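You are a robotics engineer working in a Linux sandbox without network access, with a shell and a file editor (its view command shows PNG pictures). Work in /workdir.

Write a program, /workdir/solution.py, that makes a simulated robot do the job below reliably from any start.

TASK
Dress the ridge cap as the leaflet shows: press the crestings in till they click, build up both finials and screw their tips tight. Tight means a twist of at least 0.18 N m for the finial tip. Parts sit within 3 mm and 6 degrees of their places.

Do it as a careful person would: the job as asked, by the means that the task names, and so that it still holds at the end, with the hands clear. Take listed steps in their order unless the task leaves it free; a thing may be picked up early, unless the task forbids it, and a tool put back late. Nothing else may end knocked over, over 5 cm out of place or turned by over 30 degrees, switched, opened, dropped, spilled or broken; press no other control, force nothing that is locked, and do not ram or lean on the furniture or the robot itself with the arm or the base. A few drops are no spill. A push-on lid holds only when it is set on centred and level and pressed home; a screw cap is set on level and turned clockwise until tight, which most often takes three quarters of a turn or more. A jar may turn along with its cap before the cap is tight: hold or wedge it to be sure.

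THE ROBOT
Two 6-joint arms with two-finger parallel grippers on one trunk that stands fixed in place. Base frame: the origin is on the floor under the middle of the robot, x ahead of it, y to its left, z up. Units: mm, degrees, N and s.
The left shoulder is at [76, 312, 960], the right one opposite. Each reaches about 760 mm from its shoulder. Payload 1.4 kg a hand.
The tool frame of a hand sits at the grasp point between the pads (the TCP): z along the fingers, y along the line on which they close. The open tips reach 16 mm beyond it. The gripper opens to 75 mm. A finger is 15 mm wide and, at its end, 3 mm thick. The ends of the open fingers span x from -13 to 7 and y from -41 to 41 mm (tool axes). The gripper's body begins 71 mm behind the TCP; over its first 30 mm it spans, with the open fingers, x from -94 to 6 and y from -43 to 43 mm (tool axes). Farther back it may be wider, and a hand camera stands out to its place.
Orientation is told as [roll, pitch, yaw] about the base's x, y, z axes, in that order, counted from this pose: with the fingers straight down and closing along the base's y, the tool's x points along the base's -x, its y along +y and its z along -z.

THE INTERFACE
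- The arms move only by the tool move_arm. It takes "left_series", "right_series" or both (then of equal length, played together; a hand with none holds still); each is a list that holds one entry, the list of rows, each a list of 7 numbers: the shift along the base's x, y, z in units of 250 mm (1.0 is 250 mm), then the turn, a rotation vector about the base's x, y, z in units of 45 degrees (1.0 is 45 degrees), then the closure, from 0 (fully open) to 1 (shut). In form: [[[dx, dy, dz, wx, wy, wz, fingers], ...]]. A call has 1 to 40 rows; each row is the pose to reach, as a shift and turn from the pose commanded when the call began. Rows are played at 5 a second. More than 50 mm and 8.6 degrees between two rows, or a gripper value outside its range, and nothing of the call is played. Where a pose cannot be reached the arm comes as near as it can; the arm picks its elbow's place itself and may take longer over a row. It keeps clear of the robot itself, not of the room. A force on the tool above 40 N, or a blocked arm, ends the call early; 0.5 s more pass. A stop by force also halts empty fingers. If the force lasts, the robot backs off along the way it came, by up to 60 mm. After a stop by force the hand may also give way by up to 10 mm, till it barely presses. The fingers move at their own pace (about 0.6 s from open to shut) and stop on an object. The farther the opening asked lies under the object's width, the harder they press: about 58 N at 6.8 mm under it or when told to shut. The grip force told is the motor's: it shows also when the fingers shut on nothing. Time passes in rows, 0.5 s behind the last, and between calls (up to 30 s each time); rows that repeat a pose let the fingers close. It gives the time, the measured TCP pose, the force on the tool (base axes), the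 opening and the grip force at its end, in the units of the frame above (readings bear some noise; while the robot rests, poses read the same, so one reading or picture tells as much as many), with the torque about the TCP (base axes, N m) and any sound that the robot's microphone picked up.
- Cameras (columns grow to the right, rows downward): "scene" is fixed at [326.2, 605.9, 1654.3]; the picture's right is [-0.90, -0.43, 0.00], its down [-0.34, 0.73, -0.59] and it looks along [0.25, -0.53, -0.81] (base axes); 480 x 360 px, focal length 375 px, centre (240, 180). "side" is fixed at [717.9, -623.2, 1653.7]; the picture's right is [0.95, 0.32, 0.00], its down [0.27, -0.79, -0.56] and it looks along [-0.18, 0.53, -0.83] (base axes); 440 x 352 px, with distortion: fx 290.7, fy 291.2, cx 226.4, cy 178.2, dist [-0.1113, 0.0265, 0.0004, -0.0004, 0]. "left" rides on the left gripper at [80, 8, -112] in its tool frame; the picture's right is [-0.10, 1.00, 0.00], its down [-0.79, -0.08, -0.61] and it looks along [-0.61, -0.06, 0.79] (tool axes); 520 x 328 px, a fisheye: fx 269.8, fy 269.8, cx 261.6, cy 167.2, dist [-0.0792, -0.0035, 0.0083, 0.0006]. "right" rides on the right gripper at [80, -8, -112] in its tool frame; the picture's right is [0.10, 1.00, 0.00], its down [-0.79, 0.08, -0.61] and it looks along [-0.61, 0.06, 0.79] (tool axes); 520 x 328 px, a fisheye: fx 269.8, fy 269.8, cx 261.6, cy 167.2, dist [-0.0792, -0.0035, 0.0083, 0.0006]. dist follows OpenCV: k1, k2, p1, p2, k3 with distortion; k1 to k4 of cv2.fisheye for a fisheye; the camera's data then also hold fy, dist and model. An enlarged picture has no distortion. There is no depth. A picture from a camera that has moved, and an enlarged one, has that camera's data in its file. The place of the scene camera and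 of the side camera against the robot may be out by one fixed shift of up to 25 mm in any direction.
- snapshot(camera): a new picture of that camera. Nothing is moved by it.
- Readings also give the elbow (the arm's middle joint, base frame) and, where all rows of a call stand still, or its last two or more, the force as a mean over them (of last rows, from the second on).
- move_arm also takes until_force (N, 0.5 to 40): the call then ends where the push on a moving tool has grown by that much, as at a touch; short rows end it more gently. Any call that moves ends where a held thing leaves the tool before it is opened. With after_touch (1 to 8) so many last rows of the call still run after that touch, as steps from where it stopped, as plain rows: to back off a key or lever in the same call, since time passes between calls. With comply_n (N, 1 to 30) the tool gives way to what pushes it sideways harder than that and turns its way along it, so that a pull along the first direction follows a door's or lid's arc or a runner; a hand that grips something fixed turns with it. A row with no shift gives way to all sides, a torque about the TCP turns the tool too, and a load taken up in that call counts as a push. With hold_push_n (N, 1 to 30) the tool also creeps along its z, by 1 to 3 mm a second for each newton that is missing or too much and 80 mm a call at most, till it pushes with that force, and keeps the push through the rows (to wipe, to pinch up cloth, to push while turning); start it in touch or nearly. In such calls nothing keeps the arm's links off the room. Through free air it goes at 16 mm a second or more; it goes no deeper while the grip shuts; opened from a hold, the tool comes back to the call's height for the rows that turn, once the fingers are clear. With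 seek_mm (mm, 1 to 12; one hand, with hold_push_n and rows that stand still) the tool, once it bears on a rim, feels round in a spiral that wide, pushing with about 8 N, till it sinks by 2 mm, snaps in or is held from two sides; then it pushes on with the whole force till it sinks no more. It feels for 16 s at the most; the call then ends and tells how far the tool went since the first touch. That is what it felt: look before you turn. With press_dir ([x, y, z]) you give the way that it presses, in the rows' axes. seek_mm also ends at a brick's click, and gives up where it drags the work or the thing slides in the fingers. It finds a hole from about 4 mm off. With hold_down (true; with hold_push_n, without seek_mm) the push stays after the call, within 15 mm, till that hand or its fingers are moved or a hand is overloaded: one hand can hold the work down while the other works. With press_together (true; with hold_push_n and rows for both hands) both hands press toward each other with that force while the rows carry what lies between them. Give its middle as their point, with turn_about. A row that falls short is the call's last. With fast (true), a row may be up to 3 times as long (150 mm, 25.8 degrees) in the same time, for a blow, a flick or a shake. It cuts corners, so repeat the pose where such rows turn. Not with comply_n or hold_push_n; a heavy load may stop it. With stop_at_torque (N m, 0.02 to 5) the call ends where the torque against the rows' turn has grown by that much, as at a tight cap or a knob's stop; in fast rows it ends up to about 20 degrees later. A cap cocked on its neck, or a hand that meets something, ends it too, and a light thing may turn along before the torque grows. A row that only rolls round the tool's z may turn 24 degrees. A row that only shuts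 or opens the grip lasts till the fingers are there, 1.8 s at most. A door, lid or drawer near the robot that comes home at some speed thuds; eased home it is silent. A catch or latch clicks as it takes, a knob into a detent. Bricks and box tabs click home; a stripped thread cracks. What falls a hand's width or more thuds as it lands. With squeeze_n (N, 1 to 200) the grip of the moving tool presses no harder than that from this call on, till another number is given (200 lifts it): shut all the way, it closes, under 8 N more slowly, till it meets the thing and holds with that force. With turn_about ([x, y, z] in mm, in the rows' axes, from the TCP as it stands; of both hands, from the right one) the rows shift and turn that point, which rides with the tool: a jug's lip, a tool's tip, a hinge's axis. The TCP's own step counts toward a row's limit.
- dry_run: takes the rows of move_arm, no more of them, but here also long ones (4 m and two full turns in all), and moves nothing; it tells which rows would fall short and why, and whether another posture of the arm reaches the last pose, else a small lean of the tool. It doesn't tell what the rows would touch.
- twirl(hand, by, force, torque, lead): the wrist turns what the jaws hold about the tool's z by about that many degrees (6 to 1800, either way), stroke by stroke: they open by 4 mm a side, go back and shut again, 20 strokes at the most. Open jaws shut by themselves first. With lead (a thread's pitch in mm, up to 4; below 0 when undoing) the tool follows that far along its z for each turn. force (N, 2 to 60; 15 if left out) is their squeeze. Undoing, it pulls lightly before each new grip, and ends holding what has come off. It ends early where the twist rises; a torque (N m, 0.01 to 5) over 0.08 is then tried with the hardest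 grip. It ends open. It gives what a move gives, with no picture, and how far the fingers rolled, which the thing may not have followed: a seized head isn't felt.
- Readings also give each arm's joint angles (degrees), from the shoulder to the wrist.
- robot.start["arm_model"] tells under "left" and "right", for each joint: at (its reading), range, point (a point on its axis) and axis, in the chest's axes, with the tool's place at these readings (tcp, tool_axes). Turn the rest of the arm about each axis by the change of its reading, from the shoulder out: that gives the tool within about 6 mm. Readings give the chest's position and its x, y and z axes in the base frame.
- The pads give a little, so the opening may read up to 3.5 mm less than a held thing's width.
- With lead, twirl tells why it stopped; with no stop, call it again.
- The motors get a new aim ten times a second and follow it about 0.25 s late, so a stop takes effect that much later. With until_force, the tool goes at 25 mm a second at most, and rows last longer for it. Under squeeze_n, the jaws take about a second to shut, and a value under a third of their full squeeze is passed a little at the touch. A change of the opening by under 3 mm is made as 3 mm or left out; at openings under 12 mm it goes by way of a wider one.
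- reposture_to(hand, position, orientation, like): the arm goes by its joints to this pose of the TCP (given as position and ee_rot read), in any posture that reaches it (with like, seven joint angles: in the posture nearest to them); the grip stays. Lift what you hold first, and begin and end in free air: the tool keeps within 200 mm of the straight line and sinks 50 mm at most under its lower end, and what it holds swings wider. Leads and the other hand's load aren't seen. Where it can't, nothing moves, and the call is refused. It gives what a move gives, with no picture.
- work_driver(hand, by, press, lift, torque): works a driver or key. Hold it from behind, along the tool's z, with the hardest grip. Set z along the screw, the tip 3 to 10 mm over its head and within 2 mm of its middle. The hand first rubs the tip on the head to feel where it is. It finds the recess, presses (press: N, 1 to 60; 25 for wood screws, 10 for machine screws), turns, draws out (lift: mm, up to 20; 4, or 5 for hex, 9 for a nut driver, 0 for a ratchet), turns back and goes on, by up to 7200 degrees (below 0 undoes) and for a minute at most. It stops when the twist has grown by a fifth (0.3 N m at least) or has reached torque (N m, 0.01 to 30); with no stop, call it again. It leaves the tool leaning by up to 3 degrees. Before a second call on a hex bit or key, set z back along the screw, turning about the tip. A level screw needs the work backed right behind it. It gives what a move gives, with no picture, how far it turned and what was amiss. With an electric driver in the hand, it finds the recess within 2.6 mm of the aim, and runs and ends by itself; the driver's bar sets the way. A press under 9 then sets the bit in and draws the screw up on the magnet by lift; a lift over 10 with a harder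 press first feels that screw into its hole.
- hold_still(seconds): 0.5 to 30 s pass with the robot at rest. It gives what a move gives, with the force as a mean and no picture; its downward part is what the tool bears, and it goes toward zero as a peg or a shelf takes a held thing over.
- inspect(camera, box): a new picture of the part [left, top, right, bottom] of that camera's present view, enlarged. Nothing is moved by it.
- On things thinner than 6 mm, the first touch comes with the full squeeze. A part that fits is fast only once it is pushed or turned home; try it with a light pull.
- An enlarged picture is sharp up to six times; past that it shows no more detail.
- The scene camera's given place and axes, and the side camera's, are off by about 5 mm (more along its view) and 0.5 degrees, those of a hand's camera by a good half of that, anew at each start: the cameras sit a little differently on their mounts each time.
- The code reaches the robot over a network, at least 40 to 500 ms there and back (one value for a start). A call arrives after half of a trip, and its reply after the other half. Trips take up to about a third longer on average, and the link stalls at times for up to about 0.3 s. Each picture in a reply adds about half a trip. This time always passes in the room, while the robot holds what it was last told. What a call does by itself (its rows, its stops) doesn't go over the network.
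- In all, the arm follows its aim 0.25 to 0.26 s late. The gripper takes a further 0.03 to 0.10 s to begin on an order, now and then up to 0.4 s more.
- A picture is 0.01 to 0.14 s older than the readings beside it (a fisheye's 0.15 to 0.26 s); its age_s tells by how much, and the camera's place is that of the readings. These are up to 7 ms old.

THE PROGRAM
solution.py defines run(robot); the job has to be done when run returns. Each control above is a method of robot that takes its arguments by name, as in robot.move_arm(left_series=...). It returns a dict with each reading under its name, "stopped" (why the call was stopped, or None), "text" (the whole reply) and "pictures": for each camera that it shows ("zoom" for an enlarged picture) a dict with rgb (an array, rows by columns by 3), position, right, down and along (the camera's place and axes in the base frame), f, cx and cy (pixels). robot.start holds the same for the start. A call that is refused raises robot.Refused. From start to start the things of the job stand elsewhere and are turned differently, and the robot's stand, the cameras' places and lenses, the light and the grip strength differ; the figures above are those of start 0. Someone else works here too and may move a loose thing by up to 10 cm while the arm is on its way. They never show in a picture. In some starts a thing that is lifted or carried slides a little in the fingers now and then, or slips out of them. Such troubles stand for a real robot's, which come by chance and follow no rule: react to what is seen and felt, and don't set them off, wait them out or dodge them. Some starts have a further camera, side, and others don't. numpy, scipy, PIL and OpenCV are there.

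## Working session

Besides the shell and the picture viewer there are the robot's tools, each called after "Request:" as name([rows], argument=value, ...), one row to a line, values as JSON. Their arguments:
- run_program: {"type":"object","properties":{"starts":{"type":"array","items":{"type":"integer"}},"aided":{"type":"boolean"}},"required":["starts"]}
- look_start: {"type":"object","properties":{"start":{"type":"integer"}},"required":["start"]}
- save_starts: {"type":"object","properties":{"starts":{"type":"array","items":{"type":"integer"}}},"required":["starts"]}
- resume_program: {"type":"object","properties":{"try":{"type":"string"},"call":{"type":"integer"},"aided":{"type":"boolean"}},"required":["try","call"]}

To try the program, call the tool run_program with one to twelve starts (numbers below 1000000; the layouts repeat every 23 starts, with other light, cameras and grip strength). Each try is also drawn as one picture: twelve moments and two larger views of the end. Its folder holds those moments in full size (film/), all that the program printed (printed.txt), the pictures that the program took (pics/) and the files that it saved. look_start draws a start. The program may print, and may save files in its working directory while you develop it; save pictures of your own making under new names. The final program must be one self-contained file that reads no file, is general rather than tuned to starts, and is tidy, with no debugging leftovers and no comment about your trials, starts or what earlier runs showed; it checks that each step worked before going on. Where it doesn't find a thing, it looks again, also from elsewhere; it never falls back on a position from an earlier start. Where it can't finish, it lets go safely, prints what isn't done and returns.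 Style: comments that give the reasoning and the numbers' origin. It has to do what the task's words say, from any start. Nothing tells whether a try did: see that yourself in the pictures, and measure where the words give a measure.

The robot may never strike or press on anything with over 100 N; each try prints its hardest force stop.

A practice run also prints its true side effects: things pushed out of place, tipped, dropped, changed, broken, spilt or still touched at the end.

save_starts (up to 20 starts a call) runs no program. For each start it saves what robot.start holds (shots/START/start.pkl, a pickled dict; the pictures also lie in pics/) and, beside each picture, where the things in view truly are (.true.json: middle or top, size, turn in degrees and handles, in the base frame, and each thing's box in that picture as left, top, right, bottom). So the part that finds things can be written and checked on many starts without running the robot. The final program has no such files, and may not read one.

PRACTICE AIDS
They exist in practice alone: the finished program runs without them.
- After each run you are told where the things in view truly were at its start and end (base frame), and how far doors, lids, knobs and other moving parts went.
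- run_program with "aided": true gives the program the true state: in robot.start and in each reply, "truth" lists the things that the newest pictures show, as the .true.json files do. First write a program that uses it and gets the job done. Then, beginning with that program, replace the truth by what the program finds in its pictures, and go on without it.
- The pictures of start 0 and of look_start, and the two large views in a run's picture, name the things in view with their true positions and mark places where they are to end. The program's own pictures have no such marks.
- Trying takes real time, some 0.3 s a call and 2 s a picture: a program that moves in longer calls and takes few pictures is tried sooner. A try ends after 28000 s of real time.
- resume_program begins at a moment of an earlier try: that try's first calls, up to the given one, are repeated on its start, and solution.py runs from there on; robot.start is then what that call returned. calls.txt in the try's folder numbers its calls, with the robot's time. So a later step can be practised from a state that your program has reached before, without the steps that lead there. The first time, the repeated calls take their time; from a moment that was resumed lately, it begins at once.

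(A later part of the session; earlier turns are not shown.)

```bash
cd /workdir && cat src/50_arm.py
```

```text
# ---------------------------------------------------------------- an arm

JOINTS = [0, 1, 3, 4, 5, 6]      # the third of the seven readings belongs to no joint
OPEN = 75.0

# Measured on the arms: how many degrees the aim must lead a joint before friction lets it move,
# and how many N m each further degree puts on it.
FRICTION_LEAD = np.array([0.42, 1.6, 0.95, 1.1, 0.8, 0.8])
STIFFNESS = np.array([1.35, 1.35, 1.35, 0.18, 0.18, 0.18])
# What is left of a joint's error, in degrees, once its offset, sag and play are accounted for.
WANDER = np.array([0.12, 0.12, 0.15, 0.2, 0.2, 0.2])
# How far a joint may come to rest off its goal, and how far it turns to take up its play.
JITTER = np.array([0.1, 0.25, 0.3, 0.35, 0.16, 0.14])
BACKLASH = 0.3
SWAY = np.full(3, 0.5)           # the same for the trunk, in mm


class Arm:
    """Moves one arm by its joints, against their friction, and knows where the hand truly is.

    Joint angles are always those that the motors read. Poses are true ones in the room.
    """

    def __init__(self, robot, name, belief):
        self.robot, self.name, self.belief = robot, name, belief
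        self.side = 1 if name == "left" else -1
        start = robot.start
        model = start["arm_model"][name]
        chest = pose(start["chest position"], np.transpose(start["chest axes"]))
        self.zero = np.array(model["at"])[JOINTS]
        self.limits = np.array(model["range"])[JOINTS].T
        self.points = apply(chest, model["point"])[JOINTS]
        self.axes = unit(np.array(model["axis"])[JOINTS] @ chest[:3, :3].T)
        tool_axes = Rotation.from_matrix(np.transpose(model["tool_axes"])).as_matrix()
        self.zero_pose = chest @ pose(model["tcp"], tool_axes)

        self.offset = belief.add([1, 1, 1, 2.5, 2.5, 2.5])              # degrees
        # Degrees per N m of weight, and degrees by which a link trails its motor.
        self.sag = belief.add([0.01, 0.1, 0.1, 0.3, 0.3, 0.01], [0, 0, 0, 0.4, 0.3, 0])
        self.play = belief.add([0.04, 0.03, 0.03, 0.06, 0.08, 0.08], [-0.1, 0, 0, -0.08, -0.15, -0.13])
        self.wander = belief.add(WANDER)
        self.base = belief.add([2, 2, 6])                               # mm
        self.sway = belief.add(SWAY)
        self.mount = belief.add([3, 3, 3, 0.3, 0.3, 0.3])               # the camera on the hand

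        self.q, self.way, self.sounds = self.zero, np.zeros(6), ""
        self.note(start)
        self.told_mount = inverse(self.told_pose(start)) @ View(start["pictures"][name]).told_pose
        self.aim, self.aim_known, self.other = self.q, False, None
        self.lead, self.droop = FRICTION_LEAD, np.zeros(6)
        self.closure, self.held, self.gripped, self.unseen = 0.0, None, OPEN, np.zeros(6)

    # ------------------------------------------------------------ kinematics

    def chain(self, q):
        """The tool's pose, and each joint's point and axis, of a faultless arm."""
        R, t = np.eye(3), np.zeros(3)
        points, axes = np.empty((6, 3)), np.empty((6, 3))
        for j in range(6):
            points[j], axes[j] = R @ self.points[j] + t, R @ self.axes[j]
            R = R @ turn(self.axes[j] * (q[j] - self.zero[j]))
            t = points[j] - R @ self.points[j]
        return pose(t, R) @ self.zero_pose, points, axes

    def rates(self, q):
        """The tool's pose, and its shift (mm) and turn (degrees) per degree of each joint."""
        T, points, axes = self.chain(q)
        return T, np.vstack([np.radians(np.cross(axes, T[:3, 3] - points)).T, axes.T])

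    def solve(self, goal, q):
        """The faultless arm's angles for a pose, from q on, and by how many mm they miss it."""
        weight = np.array([1, 1, 1, 3, 3, 3])      # a degree counts as 3 mm
        for _ in range(40):
            T, J = self.rates(q)
            miss = weight * np.r_[goal[:3, 3] - T[:3, 3], turn_of(goal @ inverse(T))]
            if np.linalg.norm(miss) < 0.02:
                break
            J = J * weight[:, None]
            step = np.linalg.solve(J.T @ J + 0.003 * np.eye(6), J.T @ miss)
            q, before = np.clip(q + step * min(1, 20 / np.abs(step).max()), *self.limits), q
            if np.abs(q - before).max() < 0.001:
                break
        return q, np.linalg.norm(miss)

    def weight_torques(self, q):
        """Roughly what the arm's own weight puts on each joint, in N m."""
        T, points, axes = self.chain(q)
        places, newtons = np.vstack([points[2:], apply(T, (-40, 0, -90))]), [12, 9, 4, 4, 7]
        return np.array([sum(w * np.cross(p - points[j], -UP) @ axes[j] for w, p in
                             list(zip(newtons, places))[max(j - 1, 0):]) for j in range(6)]) / 1000

    def errors(self, torques, mean):
        return (mean[self.offset] + mean[self.sag] * torques + mean[self.play] * self.way
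                + mean[self.wander])

    def true_chain(self, q, mean, torques=None):
        torques = self.weight_torques(q) if torques is None else torques
        T, points, axes = self.chain(q + self.errors(torques, mean))
        shift = mean[self.base] + mean[self.sway]
        return pose(shift) @ T, points + shift, axes

    def tool(self, q=None):
        """Where the hand truly is, or would be at these readings."""
        return self.true_chain(self.q if q is None else q, self.belief.mean)[0]

    def joints_for(self, goal, near=None):
        """The readings at which the hand truly has that pose, and how far they miss it."""
        mean = self.belief.mean
        true, miss = self.solve(pose(-mean[self.base] - mean[self.sway]) @ goal,
                                self.q if near is None else near)
        return true - self.errors(self.weight_torques(true - mean[self.offset]), mean), miss

    def beyond_reach(self, T):
        """A quick test that spares solving for most of the poses that are too far away."""
        wrist = self.points[5] + self.axes[5] * (self.axes[5] @ (self.points[4] - self.points[5]))
        links = np.linalg.norm(np.diff([*self.points[1:4], wrist], axis=0), axis=1).sum()
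        return np.linalg.norm(apply(T @ inverse(self.zero_pose), wrist) - self.points[1]) > links + 20

    def room_in_joints(self, q):
        """Degrees to the nearest joint limit."""
        return min((q - self.limits[0]).min(), (self.limits[1] - q).min())

    # ------------------------------------------------------------ readings

    def told_pose(self, reply):
        R = Rotation.from_euler("xyz", reply[self.name + "_ee_rot"], degrees=True).as_matrix()
        return pose(reply[self.name + "_position"], R @ hand_axes(0, 0))

    def note(self, reply):
        self.reply = reply
        self.width = reply[self.name + "_grip_width"]
        self.twist = reply[self.name + "_ft_torque"][2]
        self.sounds += reply.get("heard", "")
        self.note_pose(self.told_pose(reply), np.array(reply[self.name + "_joint angles"])[JOINTS])

    def holding(self):
        """Whether the shut fingers still have their part between them, and not just its rod."""
        return self.width > self.gripped / 3

    def note_pose(self, told, near):
        # The pose is told in finer steps than the angles are, so they are taken from it.
        self.q = self.solve(told, near)[0]

    # ------------------------------------------------------------ moving

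    def send(self, aims, closures, **options):
        """Plays joint aims, with rows put in where a step is longer than a row may be."""
        if not self.aim_known:
            self.sync()
        aims = np.clip(aims, self.limits[0] + 0.5, self.limits[1] - 0.5)
        poses, grips = [self.chain(self.aim)[0]], [self.closure]
        stride = 3 if options.get("fast") else 1
        for aim, closure in zip(aims, closures):
            A, B = poses[-1], self.chain(aim)[0]
            n = 1 + int(max(np.linalg.norm(B[:3, 3] - A[:3, 3]) / 48,
                            np.linalg.norm(turn_of(B @ inverse(A))) / 8.3) / stride)
            poses += [between(A, B, k / n) for k in range(1, n + 1)]
            grips += [closure] * n
        before = self.q
        for first in range(0, len(poses) - 1, 40):
            A = poses[first]
            rows = [[*(B[:3, 3] - A[:3, 3]) / 250, *turn_of(B @ inverse(A)) / 45, grip]
                    for B, grip in list(zip(poses, grips))[first + 1:first + 41]]
            reply = self.robot.move_arm(**{self.name + "_series": [np.array(rows).tolist()]}, **options)
            self.note(reply)
            done = not reply["stopped"] and not any("out of reach" in key for key in reply)
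            if not done:
                break
        self.aim, self.closure = aims[-1], closures[-1]
        self.unseen += np.abs(self.q - before)
        if not done:
            # The robot then aims both arms at poses that it measured at some untold moment.
            self.aim, self.aim_known, self.other.aim_known = self.q, False, False
        return done

    def sync(self):
        """Makes the robot's aim known: rows only ever tell it how to change."""
        self.aim = self.q
        try:
            self.note(self.robot.reposture_to(
                hand=self.name, position=list(self.reply[self.name + "_position"]),
                orientation=list(self.reply[self.name + "_ee_rot"]),
                like=list(self.reply[self.name + "_joint angles"])))
            self.aim_known = True
        except self.robot.Refused:
            pass      # as at the very edge of its reach; the next move tries again

    def follow(self, path, width=None, free=True, push=None, **options):
        """Takes the joints through a list of angles, each aim led on by what friction holds back.

        A joint that is to stand still gets no lead, so its friction holds it. With push the aims
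        are set off by what the joints need to put that force on the tool. In free air the leads
        are learnt from where the joints come to rest.
        """
        before = at = self.q
        aims, way = [], np.zeros(6)
        for q in path:
            moves = np.abs(q - at) > 0.04
            way, at = np.where(moves, np.sign(q - at), way), np.where(moves, q, at)
            aims.append(q + self.droop + way * self.lead)
            if push is not None:
                aims[-1] = aims[-1] + self.yield_under(push, q)
        closure = self.closure if width is None else 1 - np.clip(width / OPEN, 0, 1)
        done = self.send(aims + aims[-1:], [closure] * (len(aims) + 1), **options)
        for step in np.diff([before, *(path if len(path) > 1 else [self.q])], axis=0):
            self.way = np.clip(self.way + 2 * step / BACKLASH, -1, 1)
        if done and free:
            short = np.clip(way * (path[-1] - self.q), -1, 1)
            # A joint that didn't move at all may need much more than it fell short by.
            short += 0.2 * FRICTION_LEAD * (way != 0) * (np.abs(self.q - before) < 0.06)
            self.droop = np.clip(self.droop + 0.2 * way * short, -FRICTION_LEAD, FRICTION_LEAD)
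            self.lead = np.clip(self.lead + 0.3 * short, 0.6 * FRICTION_LEAD, 1.6 * FRICTION_LEAD)
        return done

    def rest(self):
        """Takes the lead off the aims, so that the joints stop creeping, and waits a little:
        a picture shows the room as it was a quarter of a second before."""
        if not self.aim_known or np.abs(self.aim - self.q - self.droop).max() > 0.3:
            self.send([self.q + self.droop] * 2, [self.closure] * 2)

    def off_by(self, goal, point, tolerance):
        """How a point of the hand misses its place at the goal, in shares of the tolerances
        (three shifts, three turns), and how each joint changes that."""
        T = self.tool()
        J = self.rates(self.q)[1]
        J[:3] += np.radians(np.cross(J[3:].T, T[:3, :3] @ point)).T
        miss = np.r_[apply(goal, point) - apply(T, point), turn_of(goal @ inverse(T))]
        return miss / tolerance, J / np.reshape(tolerance, (6, 1))

    def settle(self, goal, point, tolerance, tries=10):
        """Nudges the joints till the readings put a point of the hand at its place.

        Every joint that is moved comes to rest a little off, so only those are moved that gain
        more than that. Returns the largest miss, as a share of its tolerance.
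        """
        least = np.inf
        for _ in range(tries):
            miss, J = self.off_by(goal, point, tolerance)
            # A miss that grows that much means that the hand bears on something.
            if not 1 < np.abs(miss).max() < least + 8:
                break
            least = min(least, np.abs(miss).max())
            choices = []
            for joints in (list(c) for n in range(1, 7) for c in combinations(range(6), n)):
                step, A = np.zeros(6), J[:, joints]
                step[joints] = np.linalg.solve(A.T @ A + 0.05 * np.eye(len(joints)), A.T @ miss)
                risk = 0.2 * np.square(A * JITTER[joints]).sum() + 0.05 * step @ step
                choices.append((np.square(miss - J @ step).sum() + risk, step))
            self.follow([self.q + min(choices, key=lambda choice: choice[0])[1]])
        return np.abs(self.off_by(goal, point, tolerance)[0]).max()

    def yield_under(self, force, q):
        """By how many degrees the joints' aims must lie ahead for the tool to put out that force."""
        return np.degrees(self.rates(q)[1][:3].T @ force) / 1000 / STIFFNESS

    def line(self, goals, step=25.0):
        """Joint angles along straight lines through the poses, at about step mm a row."""
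        path, A = [self.q], self.tool()
        for B in goals:
            length = max(np.linalg.norm(B[:3, 3] - A[:3, 3]), 5 * np.linalg.norm(turn_of(B @ inverse(A))))
            n = 1 + int(length / step)
            for k in range(1, n + 1):
                path.append(self.joints_for(between(A, B, k / n), path[-1])[0])
            A = B
        return path[1:]

    def go(self, *goals, step=25.0, **options):
        return self.follow(self.line(goals, step), **options)

    def grip(self, width, **options):
        """Sets the fingers and waits for them, with the arm's aim as it is."""
        self.send([self.aim] * 2, [1 - np.clip(width / OPEN, 0, 1)] * 2, **options)
```

```bash
cd /workdir && cat src/60_eyes.py src/65_room.py
```

```text
# ---------------------------------------------------------------- seeing

def pixel_rates(view, outline):
    """How the outline's pixels move with a small motion in the camera's frame: points x 2 x 6."""
    shifts = np.stack([view.pixels(outline.points + 0.01 * e) - outline.at for e in np.eye(3)], -1) / 0.01
    return np.concatenate([shifts, np.radians(np.cross(outline.points[:, None], shifts))], -1)


class Look:
    """The pictures that one hand takes from one pose, and what follows from them."""

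    def __init__(self, arm, things):
        self.arm, self.belief, self.things = arm, arm.belief, things
        arm.rest()
        self.wide = View(arm.robot.snapshot(camera=arm.name)["pictures"][arm.name])
        self.views = [self.wide]
        arm.note_pose(self.wide.told_pose @ inverse(arm.told_mount), arm.q)
        self.torques = arm.weight_torques(arm.q)
        # Any move takes up the joints' play anew, and a long one changes all of their wander.
        kept = np.exp(-0.15 * (arm.unseen > 0.05) - arm.unseen.max() / 25)
        self.belief.fade(arm.wander, WANDER, kept)
        self.belief.fade(arm.sway, SWAY, np.full(3, kept.min()))
        arm.unseen = np.zeros(6)
        self.quality, self.seen, self.proof = {}, {}, {}

    def camera(self, mean=None):
        mean = self.belief.mean if mean is None else mean
        tool = self.arm.true_chain(self.arm.q, mean, self.torques)[0]
        return tool @ self.arm.told_mount @ nudge(mean[self.arm.mount])

    def layout(self, mean):
        """For each thing and finger: its shape, its pose in the camera's frame, and how that
        pose moves with the belief. Also the solids of the hand that screen them."""
        arm = self.arm
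        tool, points, axes = arm.true_chain(arm.q, mean, self.torques)
        hand = inverse(arm.told_mount @ nudge(mean[arm.mount]))
        room = hand @ inverse(tool)
        on_hand = np.zeros((6, len(mean)))
        on_hand[:, arm.mount] = -np.eye(6)
        axes = axes @ room[:3, :3].T
        joints = -np.vstack([np.radians(np.cross(apply(room, points), axes)).T, axes.T])
        in_room = on_hand.copy()
        for slot, factor in ((arm.offset, 1), (arm.wander, 1), (arm.sag, self.torques), (arm.play, arm.way)):
            in_room[:, slot] = joints * factor
        in_room[:3, arm.base] = in_room[:3, arm.sway] = -room[:3, :3]

        items = {}
        for thing in self.things:
            if thing.holder in (None, arm):
                frame, rates = (hand, on_hand.copy()) if thing.holder else (room, in_room.copy())
                T = frame @ thing.at(mean)
                for mover in filter(None, (thing, thing.fitted_to)):
                    M = frame @ mover.at(mean)
                    rates[:, mover.slot] = twist_rates(M @ pose(R=turn(-mean[mover.slot[3:]])))
                items[thing] = thing.shape, T, rates
        screens = {"palm": (PALM, hand)}
        for side in (1, -1):
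            T = hand @ pose((0, side * arm.width / 2, 0))
            items[side], screens[side] = (FINGERS[side], T, on_hand), (FINGER_SCREENS[side], T)
        screens.update({key: item[:2] for key, item in items.items() if key not in screens})
        return items, screens

    def outlines(self, views, targets, mean, most=300):
        items, screens = self.layout(mean)
        for view in views:
            for target in targets:
                shape, T, rates = items[target]
                if view.shows(apply(T, shape.corners), -60).any():
                    others = [solid for key, solid in screens.items() if key != target]
                    outline = contour(view, shape, T, others, most)
                    if len(outline.at) >= 8:
                        yield view, target, outline, rates

    def enlarge(self, point, half):
        """Takes an enlarged picture of what lies within half mm of a point of the room."""
        point = apply(inverse(self.camera()), point)
        size = self.wide.size
        reach = np.clip(half * self.wide.focal[0] / np.linalg.norm(point), 44, size[1] / 2 - 1)
        middle = np.clip(self.wide.pixels(point), reach, size - reach)
        box = np.r_[middle - reach, middle + reach].astype(int).tolist()
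        self.views.append(View(self.arm.robot.inspect(camera=self.arm.name, box=box)["pictures"]["zoom"]))
        return self.views[-1]

    def search(self, view, targets, draws=3000, finest=1, boldness=1.0):
        """Searches all that the belief allows for the best match of the outlines with the edges.

        It breeds from the best of many random draws, on ever finer edge maps. Returns the belief's
        mean for the best match, and its score.
        """
        mean = self.belief.mean
        found = list(self.outlines([view], targets, mean, 100))
        if not found:
            return mean, 0.0
        thin = slice(None, None, 1 + sum(len(outline.at) for _, _, outline, _ in found) // 250)
        at, normals, sign = (np.concatenate([getattr(outline, field) for _, _, outline, _ in found])[thin]
                             for field in ("at", "normals", "sign"))
        root = np.linalg.cholesky(self.belief.cov) * boldness
        moves = np.concatenate([pixel_rates(view, outline) @ (rates @ root)
                                for _, _, outline, rates in found])[thin]
        # Only the few mixes of unknowns that move the outlines most are searched.
        U, spread, mixes = np.linalg.svd(moves.reshape(2 * len(at), -1), full_matrices=False)
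        moves, mixes = (U[:, :7] * spread[:7]).T.astype(np.float32), mixes[:7]
        spread = spread[:7] / np.sqrt(len(at))
        way = np.round(np.arctan2(normals[:, 1], normals[:, 0]) / (np.pi / 8)).astype(int)
        layer = np.where(sign == 0, 16 + way % 8, (way + 8 * (sign > 0)) % 16)

        random = np.random.default_rng(0)
        crowd = random.normal(size=(draws, len(spread)))
        shrink = max(finest, 2 ** int(np.log2(max(np.linalg.norm(spread) / 6, 1))))
        while shrink >= finest:
            maps = view.edge_maps(shrink)
            for _ in range(4):
                P = ((crowd.astype(np.float32) @ moves).reshape(len(crowd), -1, 2) + at + 0.5) / shrink
                P = np.clip(P.astype(np.int32), 0, np.array(maps.shape[:0:-1]) - 1)
                score = maps[layer, P[..., 1], P[..., 0]].mean(1) - 0.004 * (crowd ** 2).sum(1)
                best = crowd[np.argsort(-score)[:max(draws // 100, 15)]]
                scatter = 0.5 / np.hypot(spread / (1.5 * shrink), 2)
                young = np.repeat(best, 12, 0)
                crowd = np.vstack([best, young + random.normal(size=young.shape) * scatter])
            shrink //= 2
        return mean + root @ (best[0] @ mixes), score.max()

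    def refine(self, views, targets, mean, reaches=(6, 4, 3, 2)):
        """Draws the outlines onto the nearest edges, sought within ever fewer pixels.

        Returns the new mean and covariance. self.quality then tells for each target which share
        of its outline lies on an edge, and self.seen how many points that was judged by.
        """
        prior = np.linalg.inv(self.belief.cov)
        for reach in reaches:
            H, pull = prior.copy(), prior @ (self.belief.mean - mean)
            hits = dict.fromkeys(targets, 0.0)
            self.seen.update(hits)
            for view, target, outline, rates in self.outlines(views, targets, mean):
                # The shapes are right to about 0.15 mm and the edges to about half a pixel.
                grain = max(0.55, 0.15 * view.focal[0] / np.linalg.norm(outline.points, axis=1).mean())
                offset, strength = view.edge_offsets(outline.at, outline.normals, outline.sign,
                                                     round(reach * grain / 0.55))
                sigma = grain * max(1, reach / 2)
                weight = np.clip((strength - 0.5) / 3, 0, 1) / (1 + (offset / sigma) ** 2) ** 2
                # Neighbouring points share their errors, so a long outline counts for few of them.
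                weight *= min(0.5, 30 / len(offset)) / sigma ** 2
                J = (pixel_rates(view, outline) * outline.normals[..., None]).sum(1)
                H += rates.T @ (J.T * weight @ J) @ rates
                pull += rates.T @ (J.T @ (weight * offset))
                worth = np.where(outline.rim, 1, 0.4)
                hits[target] += worth @ ((np.abs(offset) < 2 * grain) & (strength > 1))
                self.seen[target] += worth.sum()
            cov = np.linalg.inv(H)
            mean = mean + cov @ pull
        self.quality = {target: hits[target] / max(self.seen[target], 1) for target in targets}
        return mean, (cov + cov.T) / 2

    def accept(self, views, targets, mean, reaches=(6, 4, 3, 2)):
        """Refines and believes. self.proof keeps each target's best quality in any picture."""
        self.belief.mean, self.belief.cov = self.refine(views, targets, mean, reaches)
        for target in targets:
            self.proof[target] = max(self.proof.get(target, 0), self.quality[target])

    def on_level(self, pixels, height):
        """The points at that height over the table which pixels of the wide picture show."""
        camera = self.camera()
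        rays = self.wide.rays(pixels) @ camera[:3, :3].T
        return camera[:3, 3] + rays * (TABLE + height - camera[2, 3]) / np.minimum(rays[..., 2:], -0.05)

    def masks(self):
        """Which pixels of the wide picture are white, which dark, and which show the work area
        with nothing known in front of it."""
        pixels = np.stack(np.meshgrid(*[np.arange(n) for n in self.wide.size]), -1)
        points = self.on_level(pixels, 0)
        free = on_work_area(points)
        points = apply(inverse(self.camera()), points)
        free &= self.wide.shows(points)
        screened = hidden(points[::2, ::2].reshape(-1, 3), self.layout(self.belief.mean)[1].values())
        screened = screened.reshape(free[::2, ::2].shape).astype(np.uint8)
        free &= cv2.resize(cv2.dilate(screened, np.ones((5, 5))), self.wide.size) == 0
        rgb = cv2.GaussianBlur(self.wide.rgb, (0, 0), 0.7).astype(float)
        # Most of the work area is bare mat. The parts are about twice or half as bright.
        mat = np.median(rgb[free], 0) if free.any() else np.full(3, 128)
        white = rgb.min(2) > 1.42 * mat.min()
        return white, rgb.max(2) < 0.62 * mat.max(), free

# ---------------------------------------------------------------- room to move

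def planes_around(points):
    return np.unique(ConvexHull(points).equations.round(4), axis=0)


def gap_to(planes, points):
    """How near the points come to a convex solid; below zero they reach into it."""
    return (points @ planes[:, :3].T + planes[:, 3]).max(1).min(initial=1000)


CLOUDS = {kind: shape.cloud() for kind, shape in SHAPES.items()}
# A cresting's share of its rack, and the cleats that hold the ridge.
RACK = Shape([block((-40, 40, -18, 18, -RACK_TOP), (-40, 40, -18, 18, -1))]).cloud()
CLEATS = Shape([block((-80, 80, -75, 75, 0), (-80, 80, -75, 75, 8)),
                block((-252, 252, -32, 32, 0), (-252, 252, -32, 32, 6))]).cloud(8)

# The gripper's body as the robot's description gives it, the wider part behind it, and the stalk
# of the camera. The camera itself is taken for a ball; on the table it stops 16 to 19 mm up.
BODY = [np.array(list(product(*spans))) for spans in (
    ((-94, 6), (-43, 43), (-101, -71)), ((-94, 6), (-62, 62), (-240, -101)), ((0, 70), (-16, 16), (-122, -102)))]
BODY_PLANES = [planes_around(corners) for corners in BODY]
CAMERA_RADIUS = 19.0
FINGER_PLANES = [planes_around(FINGERS[1].corners[4 * a:4 * b]) for a, b in ((0, 3), (2, 4), (3, 7))]


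def bounds_of(shape):
    """The planes of an upright twelve-sided prism round a shape."""
    normals = np.array([turn((0, 0, a))[0] for a in range(0, 360, 30)] + [UP, -UP])
    return np.c_[normals, -(shape.corners @ normals.T).max(0)]


BOUNDS = {kind: bounds_of(shape) for kind, shape in SHAPES.items()}


def gaps(arm, T, width, cloud):
    """How near the fingers, and the rest of the hand, come to a cloud of points.

    The table counts for the rest of the hand only, since the fingertips are set to it on purpose.
    """
    camera = arm.told_mount[:3, 3]
    points = apply(inverse(T), cloud[np.square(cloud - T[:3, 3]).sum(1) < 260 ** 2])
    folded = points[np.square(points).sum(1) < 130 ** 2]
    folded[:, 1] = np.abs(folded[:, 1]) - width / 2
    to_camera = min(np.linalg.norm(points - camera, axis=1).min(initial=1000), apply(T, camera)[2] - TABLE)
    return (min(gap_to(planes, folded) for planes in FINGER_PLANES),
            min(to_camera - CAMERA_RADIUS, *(gap_to(planes, points) for planes in BODY_PLANES)))


def drawn_in(arm, T):
    """The pose, moved toward the shoulder as far as it takes to keep the elbow bent."""
    inward = unit((arm.points[0] - T[:3, 3]) * (1, 1, 0))
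    for shift in range(0, 200, 10):
        q, miss = arm.joints_for(pose(shift * inward) @ T)
        if miss < 1 and q[2] > 35:
            return pose(shift * inward) @ T
    return T


def route(arm, goal, cloud):
    """Poses to the goal: up, across at the least height that is clear, and down."""
    start = arm.tool()
    for height in np.arange(min(start[2, 3], goal[2, 3]), 1080, 15):
        A, B = (T if T[2, 3] >= height else drawn_in(arm, raised(T, height - T[2, 3])) for T in (start, goal))
        n = 2 + int(max(np.linalg.norm(B[:3, 3] - A[:3, 3]), 3 * np.linalg.norm(turn_of(B @ inverse(A)))) / 15)
        if all(clear_by(arm, between(A, B, share), cloud) > 18 for share in np.linspace(0, 1, n)[1:-1]):
            break
    return [A, B, goal]


def clear_by(arm, T, cloud):
    """The least gap round the hand and what it holds."""
    lowest = apply(T, FINGERS[1].corners)[:, 2].min()
    least = min(gaps(arm, T, arm.width if arm.held else OPEN, cloud))
    if arm.held:
        load = T @ arm.held.at()
        lowest = min(lowest, apply(load, arm.held.shape.corners)[:, 2].min())
        least = min(least, gap_to(BOUNDS[arm.held.kind], apply(inverse(load), cloud)))
    return min(least, lowest - TABLE)
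```

```bash
cd /workdir && cat src/70_survey.py src/75_plans.py
```

```text
# ---------------------------------------------------------------- finding the things

# Places of the tool (x, y to the arm's side, z, lean, bearing to the arm's side) from which its
# camera overlooks its half of the table. All are well above the rods and the leaflet.
LOOKOUTS = [(470, 150, 1010, 22, 0), (385, 160, 1000, 15, 0), (385, 400, 1000, 15, 0),
            (530, 400, 1000, 27, 0), (500, 300, 1010, 25, -25), (480, 500, 1000, 25, 30)]
PARKED = (330, 480, 1020, 30, 25)
SURE = 0.55          # this share of an outline on edges proves a thing; wrong shapes reach 0.4


def beside(arm, x, y, z, lean, bearing):
    return pose((x, arm.side * y, z), hand_axes(lean, arm.side * bearing))


class Trouble(Exception):
    """A step can't be done as things stand."""


class Bench:
    """The arms, and the things on the table as far as they have been found."""

    def __init__(self, robot):
        self.belief = Belief()
        self.arms = [Arm(robot, name, self.belief) for name in ("left", "right")]
        self.arms[0].other, self.arms[1].other = self.arms[::-1]
        self.ridge = Thing(self.belief)
        self.spare = [Thing(self.belief) for _ in range(2 * len(HEIGHT) + 1)]
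        self.things, self.emptied = [], []

    def cloud(self, *left_out):
        """Points on all that the hands have to keep clear of."""
        racks = [self.ridge.at() @ T for T in self.emptied]
        racks += [thing.at() for thing in self.things if thing.loose and thing.kind in CRESTINGS]
        return np.vstack([apply(self.ridge.at(), CLEATS)] + [apply(T, RACK) for T in racks]
                         + [apply(thing.at(), CLOUDS[thing.kind]) for thing in self.things
                            if not thing.holder and thing not in left_out])

    def travel(self, arm, goal, width=None):
        """Each leg of the route has to be seen done before the next, or the soft arm cuts corners."""
        legs = route(arm, goal, self.cloud())
        for T in legs:
            for attempt in range(4):
                if np.linalg.norm((arm.tool() - T)[:3, 3]) < (15 if attempt else 1 if T is not legs[-1] else 0):
                    break
                if attempt == 3:
                    raise Trouble(f"the {arm.name} arm is held up")
                arm.go(T, width=width)
                if arm.held:
                    self.check_grip(arm)

    def check_grip(self, arm):
        if not arm.holding():
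            raise Trouble(f"the {arm.held.kind} isn't in the hand")

    def look(self, arm, *spots):
        """Fits the arm and the known things to a wide picture, and then to enlarged ones of the
        spots (a point of the room, and how many mm round it)."""
        look = Look(arm, self.things)
        for thing in self.things:
            if thing.holder is arm:
                thing.may_slide(0.7, 1)
            elif not thing.fitted_to:
                self.belief.loosen(thing.slot, thing.doubts(0.25, 0.05, 0.03, 0.1))
        # Nothing is taken for settled, or an early misfit would never be shaken off.
        self.belief.loosen(arm.offset, [0.05, 0.05, 0.05, 0.1, 0.1, 0.1])
        self.belief.loosen(arm.base, 0.3)
        targets = [thing for thing in self.things if thing.holder is None]
        look.accept([look.wide], targets, look.search(look.wide, targets)[0])
        if arm.held:
            look.accept([look.wide], [arm.held], look.search(look.wide, [arm.held], boldness=2)[0])
            targets.append(arm.held)
        for thing in targets:
            if (thing.loose or thing.holder) and look.seen[thing] > 25 and look.proof[thing] < 0.45:
                self.seek_nearby(look, thing)
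        if spots:
            look.accept([look.enlarge(*spot) for spot in spots], targets, self.belief.mean)
        return look

    def seek_nearby(self, look, thing):
        """Follows a part that has slid in the fingers or been nudged on the table."""
        before = self.belief.mean.copy(), self.belief.cov.copy(), thing.guess
        if thing.holder:
            thing.may_slide(6, 10)
        else:
            thing.put(thing.at(), 10, 0.5, 0.2, 6)
        mean = look.refine([look.wide], [thing], look.search(look.wide, [thing])[0])[0]
        if look.quality[thing] > max(SURE, look.proof[thing] + 0.2):
            look.accept([look.wide], [thing], mean, (3, 2))
        else:
            self.belief.mean, self.belief.cov, thing.guess = before

    def calibrate(self, arm):
        """Finds from the open fingers how the camera sits on the hand."""
        look = Look(arm, [])
        mean = look.search(look.wide, [1, -1])[0]
        look.accept([look.wide], [1, -1], mean)
        for side in (1, -1):
            look.enlarge(apply(arm.tool(), (0, side * arm.width / 2, -5)), 35)
        look.accept(look.views, [1, -1], self.belief.mean)
        return min(look.quality.values()) > 0.5

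    def find_ridge(self, arm):
        """Looks for a white bar of the ridge's size, and proves it by the ridge's outline."""
        look = Look(arm, self.things)
        white, _, free = look.masks()
        cell = 5
        grid = np.stack(np.meshgrid(np.arange(400, 950, cell), np.arange(-500, 500, cell), TABLE + 30), -1)[:, :, 0]
        at = look.wide.pixels(apply(inverse(look.camera()), grid)).astype(np.float32)
        plan = cv2.remap(((white - 0.4) * free).astype(np.float32), at[..., 0], at[..., 1], cv2.INTER_LINEAR)
        around = np.stack(np.meshgrid(*[np.arange(-40, 41) * cell] * 2, 0), -1)[:, :, 0]
        guesses = []
        for yaw in range(0, 180, 6):
            beyond = (np.abs(apply(standing(0, 0, 0, -yaw), around)[..., :2]) - (152, 48)).max(-1)
            inside, outside = beyond < 0, (beyond > 10) & (beyond < 35)
            match = cv2.filter2D(plan, -1, inside / inside.sum() - outside / outside.sum(),
                                 borderType=cv2.BORDER_CONSTANT)
            guesses.append((match.max(), *grid.reshape(-1, 3)[match.argmax(), :2], yaw))
        ridge, results = self.ridge, []
        ridge.kind = "ridge"
        look.things = [ridge]
        for _, x, y, yaw in sorted(guesses)[-4:]:
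            ridge.put(standing(x, y, TABLE, yaw), 20, 0.1, 0.05, 5)
            mean = look.refine([look.wide], [ridge], look.search(look.wide, [ridge], 20000)[0],
                               (10, 8, 6, 4, 3, 2))[0]
            results.append((look.quality[ridge], len(results), ridge.guess, mean))
        quality, _, guess, mean = max(results)
        if quality > 0.45:
            ridge.put(guess, 20, 0.1, 0.05, 5)
            look.accept([look.wide], [ridge], mean, (3, 2))
            self.things.append(ridge)
        return quality > 0.45

    def identify(self, look, pixel):
        """Tries every part's shape on an enlarged picture of a spot, and keeps one that fits."""
        view = look.enlarge(look.on_level(pixel, 25), 65)
        thing, trials = self.spare[-1], []
        look.things = self.things + [thing]

        def suppose(kind, yaw):
            thing.kind = kind
            foot = RACK_TOP if kind in CRESTINGS else 0
            R = turn((0, 0, yaw))
            x, y, _ = look.on_level(pixel, foot + 0.4 * HEIGHT[kind]) - R @ thing.shape.middle
            thing.put(pose((x, y, TABLE + foot), R), 9, 1, 0.2, 10)

        for kind in HEIGHT:
            for yaw in range(0, 360 if kind == "hood" else 180 if kind in CRESTINGS else 1, 30):
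                suppose(kind, yaw)
                trials.append((look.search(view, [thing], 800, finest=4)[1], kind, yaw))
        results = []
        for _, kind, yaw in sorted(trials)[-4:]:
            suppose(kind, yaw)
            mean = look.refine([view], [thing], look.search(view, [thing], finest=2)[0], (8, 6, 4, 3, 2))[0]
            results.append((look.quality[thing] * (look.seen[thing] > 40), kind, yaw, len(results), mean))
        quality, kind, yaw, _, mean = max(results)
        look.things = self.things
        if quality < SURE:
            return None
        suppose(kind, yaw)
        self.things.append(self.spare.pop())
        look.accept([view], [thing], mean, (3, 2))
        thing.credit = look.quality[thing]
        # One on the same spot was known before. There are two of a kind, so a third is a mistake.
        twins = [other for other in self.things if other.kind == kind]
        for other in twins[:-1]:
            if other.loose and np.linalg.norm((other.at() - thing.at())[:3, 3]) < 25:
                other.credit = 0
        weakest = min((other for other in twins if other.loose), key=lambda other: other.credit)
        if len(twins) > 2 or weakest.credit == 0:
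            self.forget(weakest)
        return thing

    def forget(self, thing):
        self.things.remove(thing)
        thing.holder = thing.fitted_to = None
        self.spare.append(thing)

    def discover(self, look):
        """Drops what the wide picture fails to show, and identifies its white and dark spots that
        nothing explains."""
        for thing in [thing for thing in self.things if thing.loose and look.seen[thing] > 25]:
            thing.credit = look.proof[thing]
            if thing.credit < 0.3:
                self.forget(thing)
        white, dark, free = look.masks()
        spots = ((white | dark) & free).astype(np.uint8)
        eye = look.camera()[:3, 3]
        # The leaflet is one large patch once its print is bridged.
        count, labels, stats, middles = cv2.connectedComponentsWithStats(
            cv2.morphologyEx(spots, cv2.MORPH_CLOSE, np.ones((3, 3))))
        scale = np.linalg.norm(look.on_level(middles[1:], 25) - eye, axis=1) / look.wide.focal[0]
        area = np.r_[0, stats[1:, cv2.CC_STAT_AREA] * scale ** 2]
        spots &= ((area > 200) & (area < 12000))[labels]
        for _ in range(16):
            depth = cv2.distanceTransform(spots, cv2.DIST_L2, 3)
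            if depth.max() < 2.5:
                break
            pixel = np.array(np.unravel_index(depth.argmax(), depth.shape)[::-1], float)
            scale = np.linalg.norm(look.on_level(pixel, 25) - eye) / look.wide.focal[0]
            patch = np.argwhere(spots & (labels == labels.flat[depth.argmax()]))[:, ::-1]
            for _ in range(3):
                near = patch[np.linalg.norm(patch - pixel, axis=1) * scale < 45]
                pixel = near.mean(0)
            if (len(near) * scale ** 2 > 200 and scale < 2.2 and not self.by_leaflet(look.on_level(pixel, 25))
                    and self.identify(look, pixel)):
                spots &= look.masks()[2]
                near = near[np.linalg.norm(near - pixel, axis=1) * scale < 10]
            spots[near[:, 1], near[:, 0]] = 0

    def by_leaflet(self, point):
        """Whether a point lies behind the ridge, where the leaflet stands and shows parts of its own."""
        ridge = self.ridge.at()
        along, across, _ = apply(inverse(ridge), point)
        return abs(along) < 240 and across * np.sign(ridge[0, 1]) > 60

    def missing(self):
        return [kind for kind in HEIGHT if sum(thing.kind == kind for thing in self.things) < 2]

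    def survey(self):
        """Each arm finds how its camera sits, and then where it stands among the things."""
        for arm in self.arms:
            calibrated = False
            for k, lookout in enumerate(LOOKOUTS):
                if k >= 4 and self.ridge in self.things:
                    break
                arm.go(beside(arm, *lookout), step=40, width=OPEN)
                calibrated = calibrated or self.calibrate(arm)
                if self.ridge in self.things or self.find_ridge(arm):
                    self.discover(self.look(arm))
            arm.go(beside(arm, *PARKED), step=40)
        if self.ridge not in self.things:
            raise Trouble("the ridge cap isn't to be seen")

    def search(self, kind, arms):
        """Goes from lookout to lookout till both parts of a kind are known."""
        for lookouts, arm in product((LOOKOUTS[:4], LOOKOUTS[4:]), arms):
            for lookout in lookouts:
                if kind in self.missing():
                    self.travel(arm, beside(arm, *lookout), OPEN)
                    self.discover(self.look(arm))
            self.park(arm)

    def park(self, arm):
        if np.linalg.norm((arm.tool() - beside(arm, *PARKED))[:3, 3]) > 40:
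            self.travel(arm, beside(arm, *PARKED))

# ---------------------------------------------------------------- choosing how to hold a part

# How high on the part the pads' middle is set, how wide the part is there, and by how much the
# fingers open beyond that. The fingertips' corners lie about 9 mm below the pads' middle, and so
# just clear the table, the hood's slope, the lily's curls and the clover's lower leaves.
Grip = namedtuple("Grip", "height width spare")
GRIPS = dict(lily=Grip(59.5, 21.8, 12), clover=Grip(55, 22, 10), ring=Grip(26, 37, 12),
             hood=Grip(52, 33.6, 16), washer=Grip(10, 34.2, 16), pedestal=Grip(37, 27.4, 16),
             globe=Grip(23, 48.2, 14), collar=Grip(10.5, 34.2, 16), tip=Grip(12.5, 28.2, 16),
             knob=Grip(71.7, 9.4, 20))      # a tip by its top, where knob and taper both bear
LETTING_GO = 5.0     # mm by which the fingers open to let a part go
RAKING = 45.0        # mm by which a hood that is too far to grip is drawn nearer

Plan = namedtuple("Plan", "cost arm part take put")


def place_of(kind, end):
    """Where the leaflet puts a part on the ridge, toward one end (1 or -1)."""
    if kind in CRESTINGS:
        return standing(end * (CRESTINGS.index(kind) + 0.5) * SLOT_PITCH, 0, RIDGE_TOP)
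    below = FINIAL[:FINIAL.index(kind)]
    return standing(end * ROD_X, 0, PLATE_TOP + sum(HEIGHT[other] for other in below), 90 - 90 * end)


def entry_of(kind):
    """How high a part is over its place when its lower end comes to the slot or the rod."""
    return TENON if kind in CRESTINGS else ROD_TOP - place_of(kind, 1)[2, 3]


def holding(kind, lean, bearing):
    """The tool's pose in the frame of the part that it holds."""
    R = hand_axes(lean, bearing)
    return pose(GRIPS[kind].height * UP - R @ PAD, R)


def shortfall(value, least, ample):
    """0 for an ample value, rising to 1 at the least that will do, and endless below that."""
    return np.inf if value < least else (max(ample - value, 0) / (ample - least)) ** 2


def strain(arm, T):
    """How awkward a pose is. The elbow is straight at a reading of 14 degrees. Under 50 the arm
    trembles as it moves, and under 29 it can't be set to a millimetre at all."""
    if arm.beyond_reach(T):
        return np.inf
    q, miss = arm.joints_for(T, arm.zero)
    if miss > 0.5:
        return np.inf
    return (shortfall(arm.room_in_joints(np.r_[q[:2], 90, q[3:]]), 3, 15) + 2 * shortfall(q[2], 29, 62)
            + 0.05 * ((q[4] - 90) / 30) ** 2)


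def stance_cost(arm, tool, width, rise, cloud):
    """How awkward and cramped it is for the hand to stand there, that far open, and to rise."""
    cost = strain(arm, tool) + strain(arm, raised(tool, rise))
    if cost < np.inf:
        fingers, body = gaps(arm, tool, width, cloud)
        cost += shortfall(fingers, 0, 8) + 2 * shortfall(body, 3, 18)
    return cost


def outward(arm, T):
    """The bearing, in the frame of an upright part at T, that leads away from the shoulder."""
    return heading(T[:3, 3] - arm.points[0]) - heading(T[:3, 0])


def stances(arm, kind, T, lean, width, rise, cloud):
    """The cost of each bearing, in the part's frame, from which the hand can hold the part at T
    and rise with it."""
    costs = {bearing: stance_cost(arm, T @ holding(kind, lean, bearing), width, rise, cloud)
             for bearing in ((-90, 90) if kind in CRESTINGS else range(0, 360, 10))
             if abs(wrap(bearing - outward(arm, T))) < 80}
    return {bearing: cost for bearing, cost in costs.items() if cost < np.inf}


def longest_stroke(arm, T, cloud):
    """The hand's poses, 8 degrees apart and in the frame of a tip at T, along the longest
    clockwise arc that it can make with ease."""
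    def easy(hand):
        return stance_cost(arm, T @ hand, GRIPS["tip"].width + GRIPS["tip"].spare, 0, cloud) < 1.3

    def sweep(lean, angles):
        return list(takewhile(easy, (holding("tip", lean, outward(arm, T) + a) for a in angles)))

    return max((sweep(lean, range(4, 70, 8))[::-1] + sweep(lean, range(-4, -70, -8))
                for lean in (55, 60, 65, 70)), key=len)


def plans(arm, part, goal, cloud):
    """Ways to take a part and bring it to its goal with the same lean of the hand.

    Only the hood has a front, so only it must be held from the same side at both ends.
    """
    kind, grip = part.kind, GRIPS[part.kind]
    for lean in np.arange(30, 70, 2.5):
        takes = stances(arm, kind, upright(part.at()), lean, grip.width + grip.spare, 15, cloud)
        puts = takes and stances(arm, kind, goal, lean, grip.width + LETTING_GO, entry_of(kind) + 6, cloud)
        for a, b in product(takes, puts):
            if a == b or kind != "hood":
                yield Plan(takes[a] + puts[b] + 0.01 * lean, arm, part,
                           holding(kind, lean, a), holding(kind, lean, b))


def cheapest(options):
    """Of options that begin with their cost, the best one that will do at all."""
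    return min((option for option in options if option[0] < np.inf), key=lambda option: option[0], default=None)


def holds(arm, part, grip, lean, cloud):
    """Plans for just lifting a finial's part by one of the GRIPS."""
    T, width = upright(part.at()), GRIPS[grip].width + GRIPS[grip].spare
    for swing in range(-45, 46, 5):
        hand = holding(grip, lean, outward(arm, T) + swing)
        yield Plan(stance_cost(arm, T @ hand, width, 15, cloud), arm, part, hand, holding(grip, lean, 0))


def easiest_hold(arm, part, cloud):
    return cheapest(plan for lean in np.arange(35, 70, 2.5) for plan in holds(arm, part, part.kind, lean, cloud))


def hooks(arm, hood, hand, cloud):
    """Plans for raking a hood nearer with a tip that the hand holds by its knob, from the tip's -x.

    Tilted outward, the tip reaches some 35 mm beyond the pads, and the 45 degree shoulder of its
    foot stands about upright. The waist over that shoulder is laid 5 mm behind the neck's far edge.
    """
    T = upright(hood.at())
    for tilt, swing in product((40, 45, 50, 55), range(-20, 21, 5)):
        frame = standing(0, 0, HEIGHT["hood"], outward(arm, T) + swing)
        start = (frame @ pose((GRIPS["hood"].width / 2 + 5, 0, 0), turn((0, -tilt, 0)))
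                 @ pose((8.6, 0, -19.9)) @ hand)
        back = pose(-RAKING * frame[:3, 0])
        cost = sum(stance_cost(arm, T @ tool, 0, 25, cloud) for tool in (start, back @ start))
        room = gap_to(BOUNDS["hood"], apply(inverse(T @ back), cloud))
        yield Plan(cost + shortfall(room, 0, 10) + ((tilt - 50) / 15) ** 2, arm, hood, start, back @ start)


def easiest_raking(arm, hood, tip, cloud):
    """The cost of raking a hood nearer, and the plans for taking the tip and for hooking with it."""
    options = []
    for lean in range(20, 50, 5):
        take = cheapest(holds(arm, tip, "knob", lean, cloud))
        hook = take and cheapest(hooks(arm, hood, take.put, cloud))
        options += [(take.cost + hook.cost, take, hook)] if hook else []
    return cheapest(options)


def spots_for(arm, kind, hand, goal, visited, cloud):
    """Costs and poses at which a part, held that way, can be set down to be taken again for its goal.

    It should keep away from where the camera will hang, 137 mm behind the fingers, when the hand
    comes to the visited places from the shoulder's side or 25 degrees off it.
    """
    shoulder, grip = arm.points[0] * (1, 1, 0), GRIPS[kind]
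    visited = np.array(visited) * (1, 1, 0)
    cameras = np.vstack([visited - 137 * unit(visited - shoulder) @ turn((0, 0, a)) for a in (-25, 0, 25)])
    size = np.linalg.norm(SHAPES[kind].corners[:, :2], axis=1).max()
    for radius, bearing in product(range(450, 700, 30), range(-50, 51, 5)):
        place = shoulder + turn((0, 0, bearing)) @ (radius, 0, 0)
        room = np.linalg.norm(cloud[:, :2] - place[:2], axis=1).min() - size
        if room < 15 or not on_work_area(place, size + 20):
            continue
        cost = (shortfall(room, 10, 40) + np.linalg.norm(place[:2] - goal[:2, 3]) / 400
                + np.exp(-np.square(cameras - place).sum(1) / (size + 30) ** 2).sum())
        for swing in range(-40, 41, 20):
            T = standing(*place[:2], TABLE, bearing + swing - heading(hand[:3, 2]))
            askew = wrap(outward(arm, T) - outward(arm, goal)) / 60 if kind == "hood" else 0
            yield cost + askew ** 2 + stance_cost(arm, T @ hand, grip.width + grip.spare, 15, cloud), T
```

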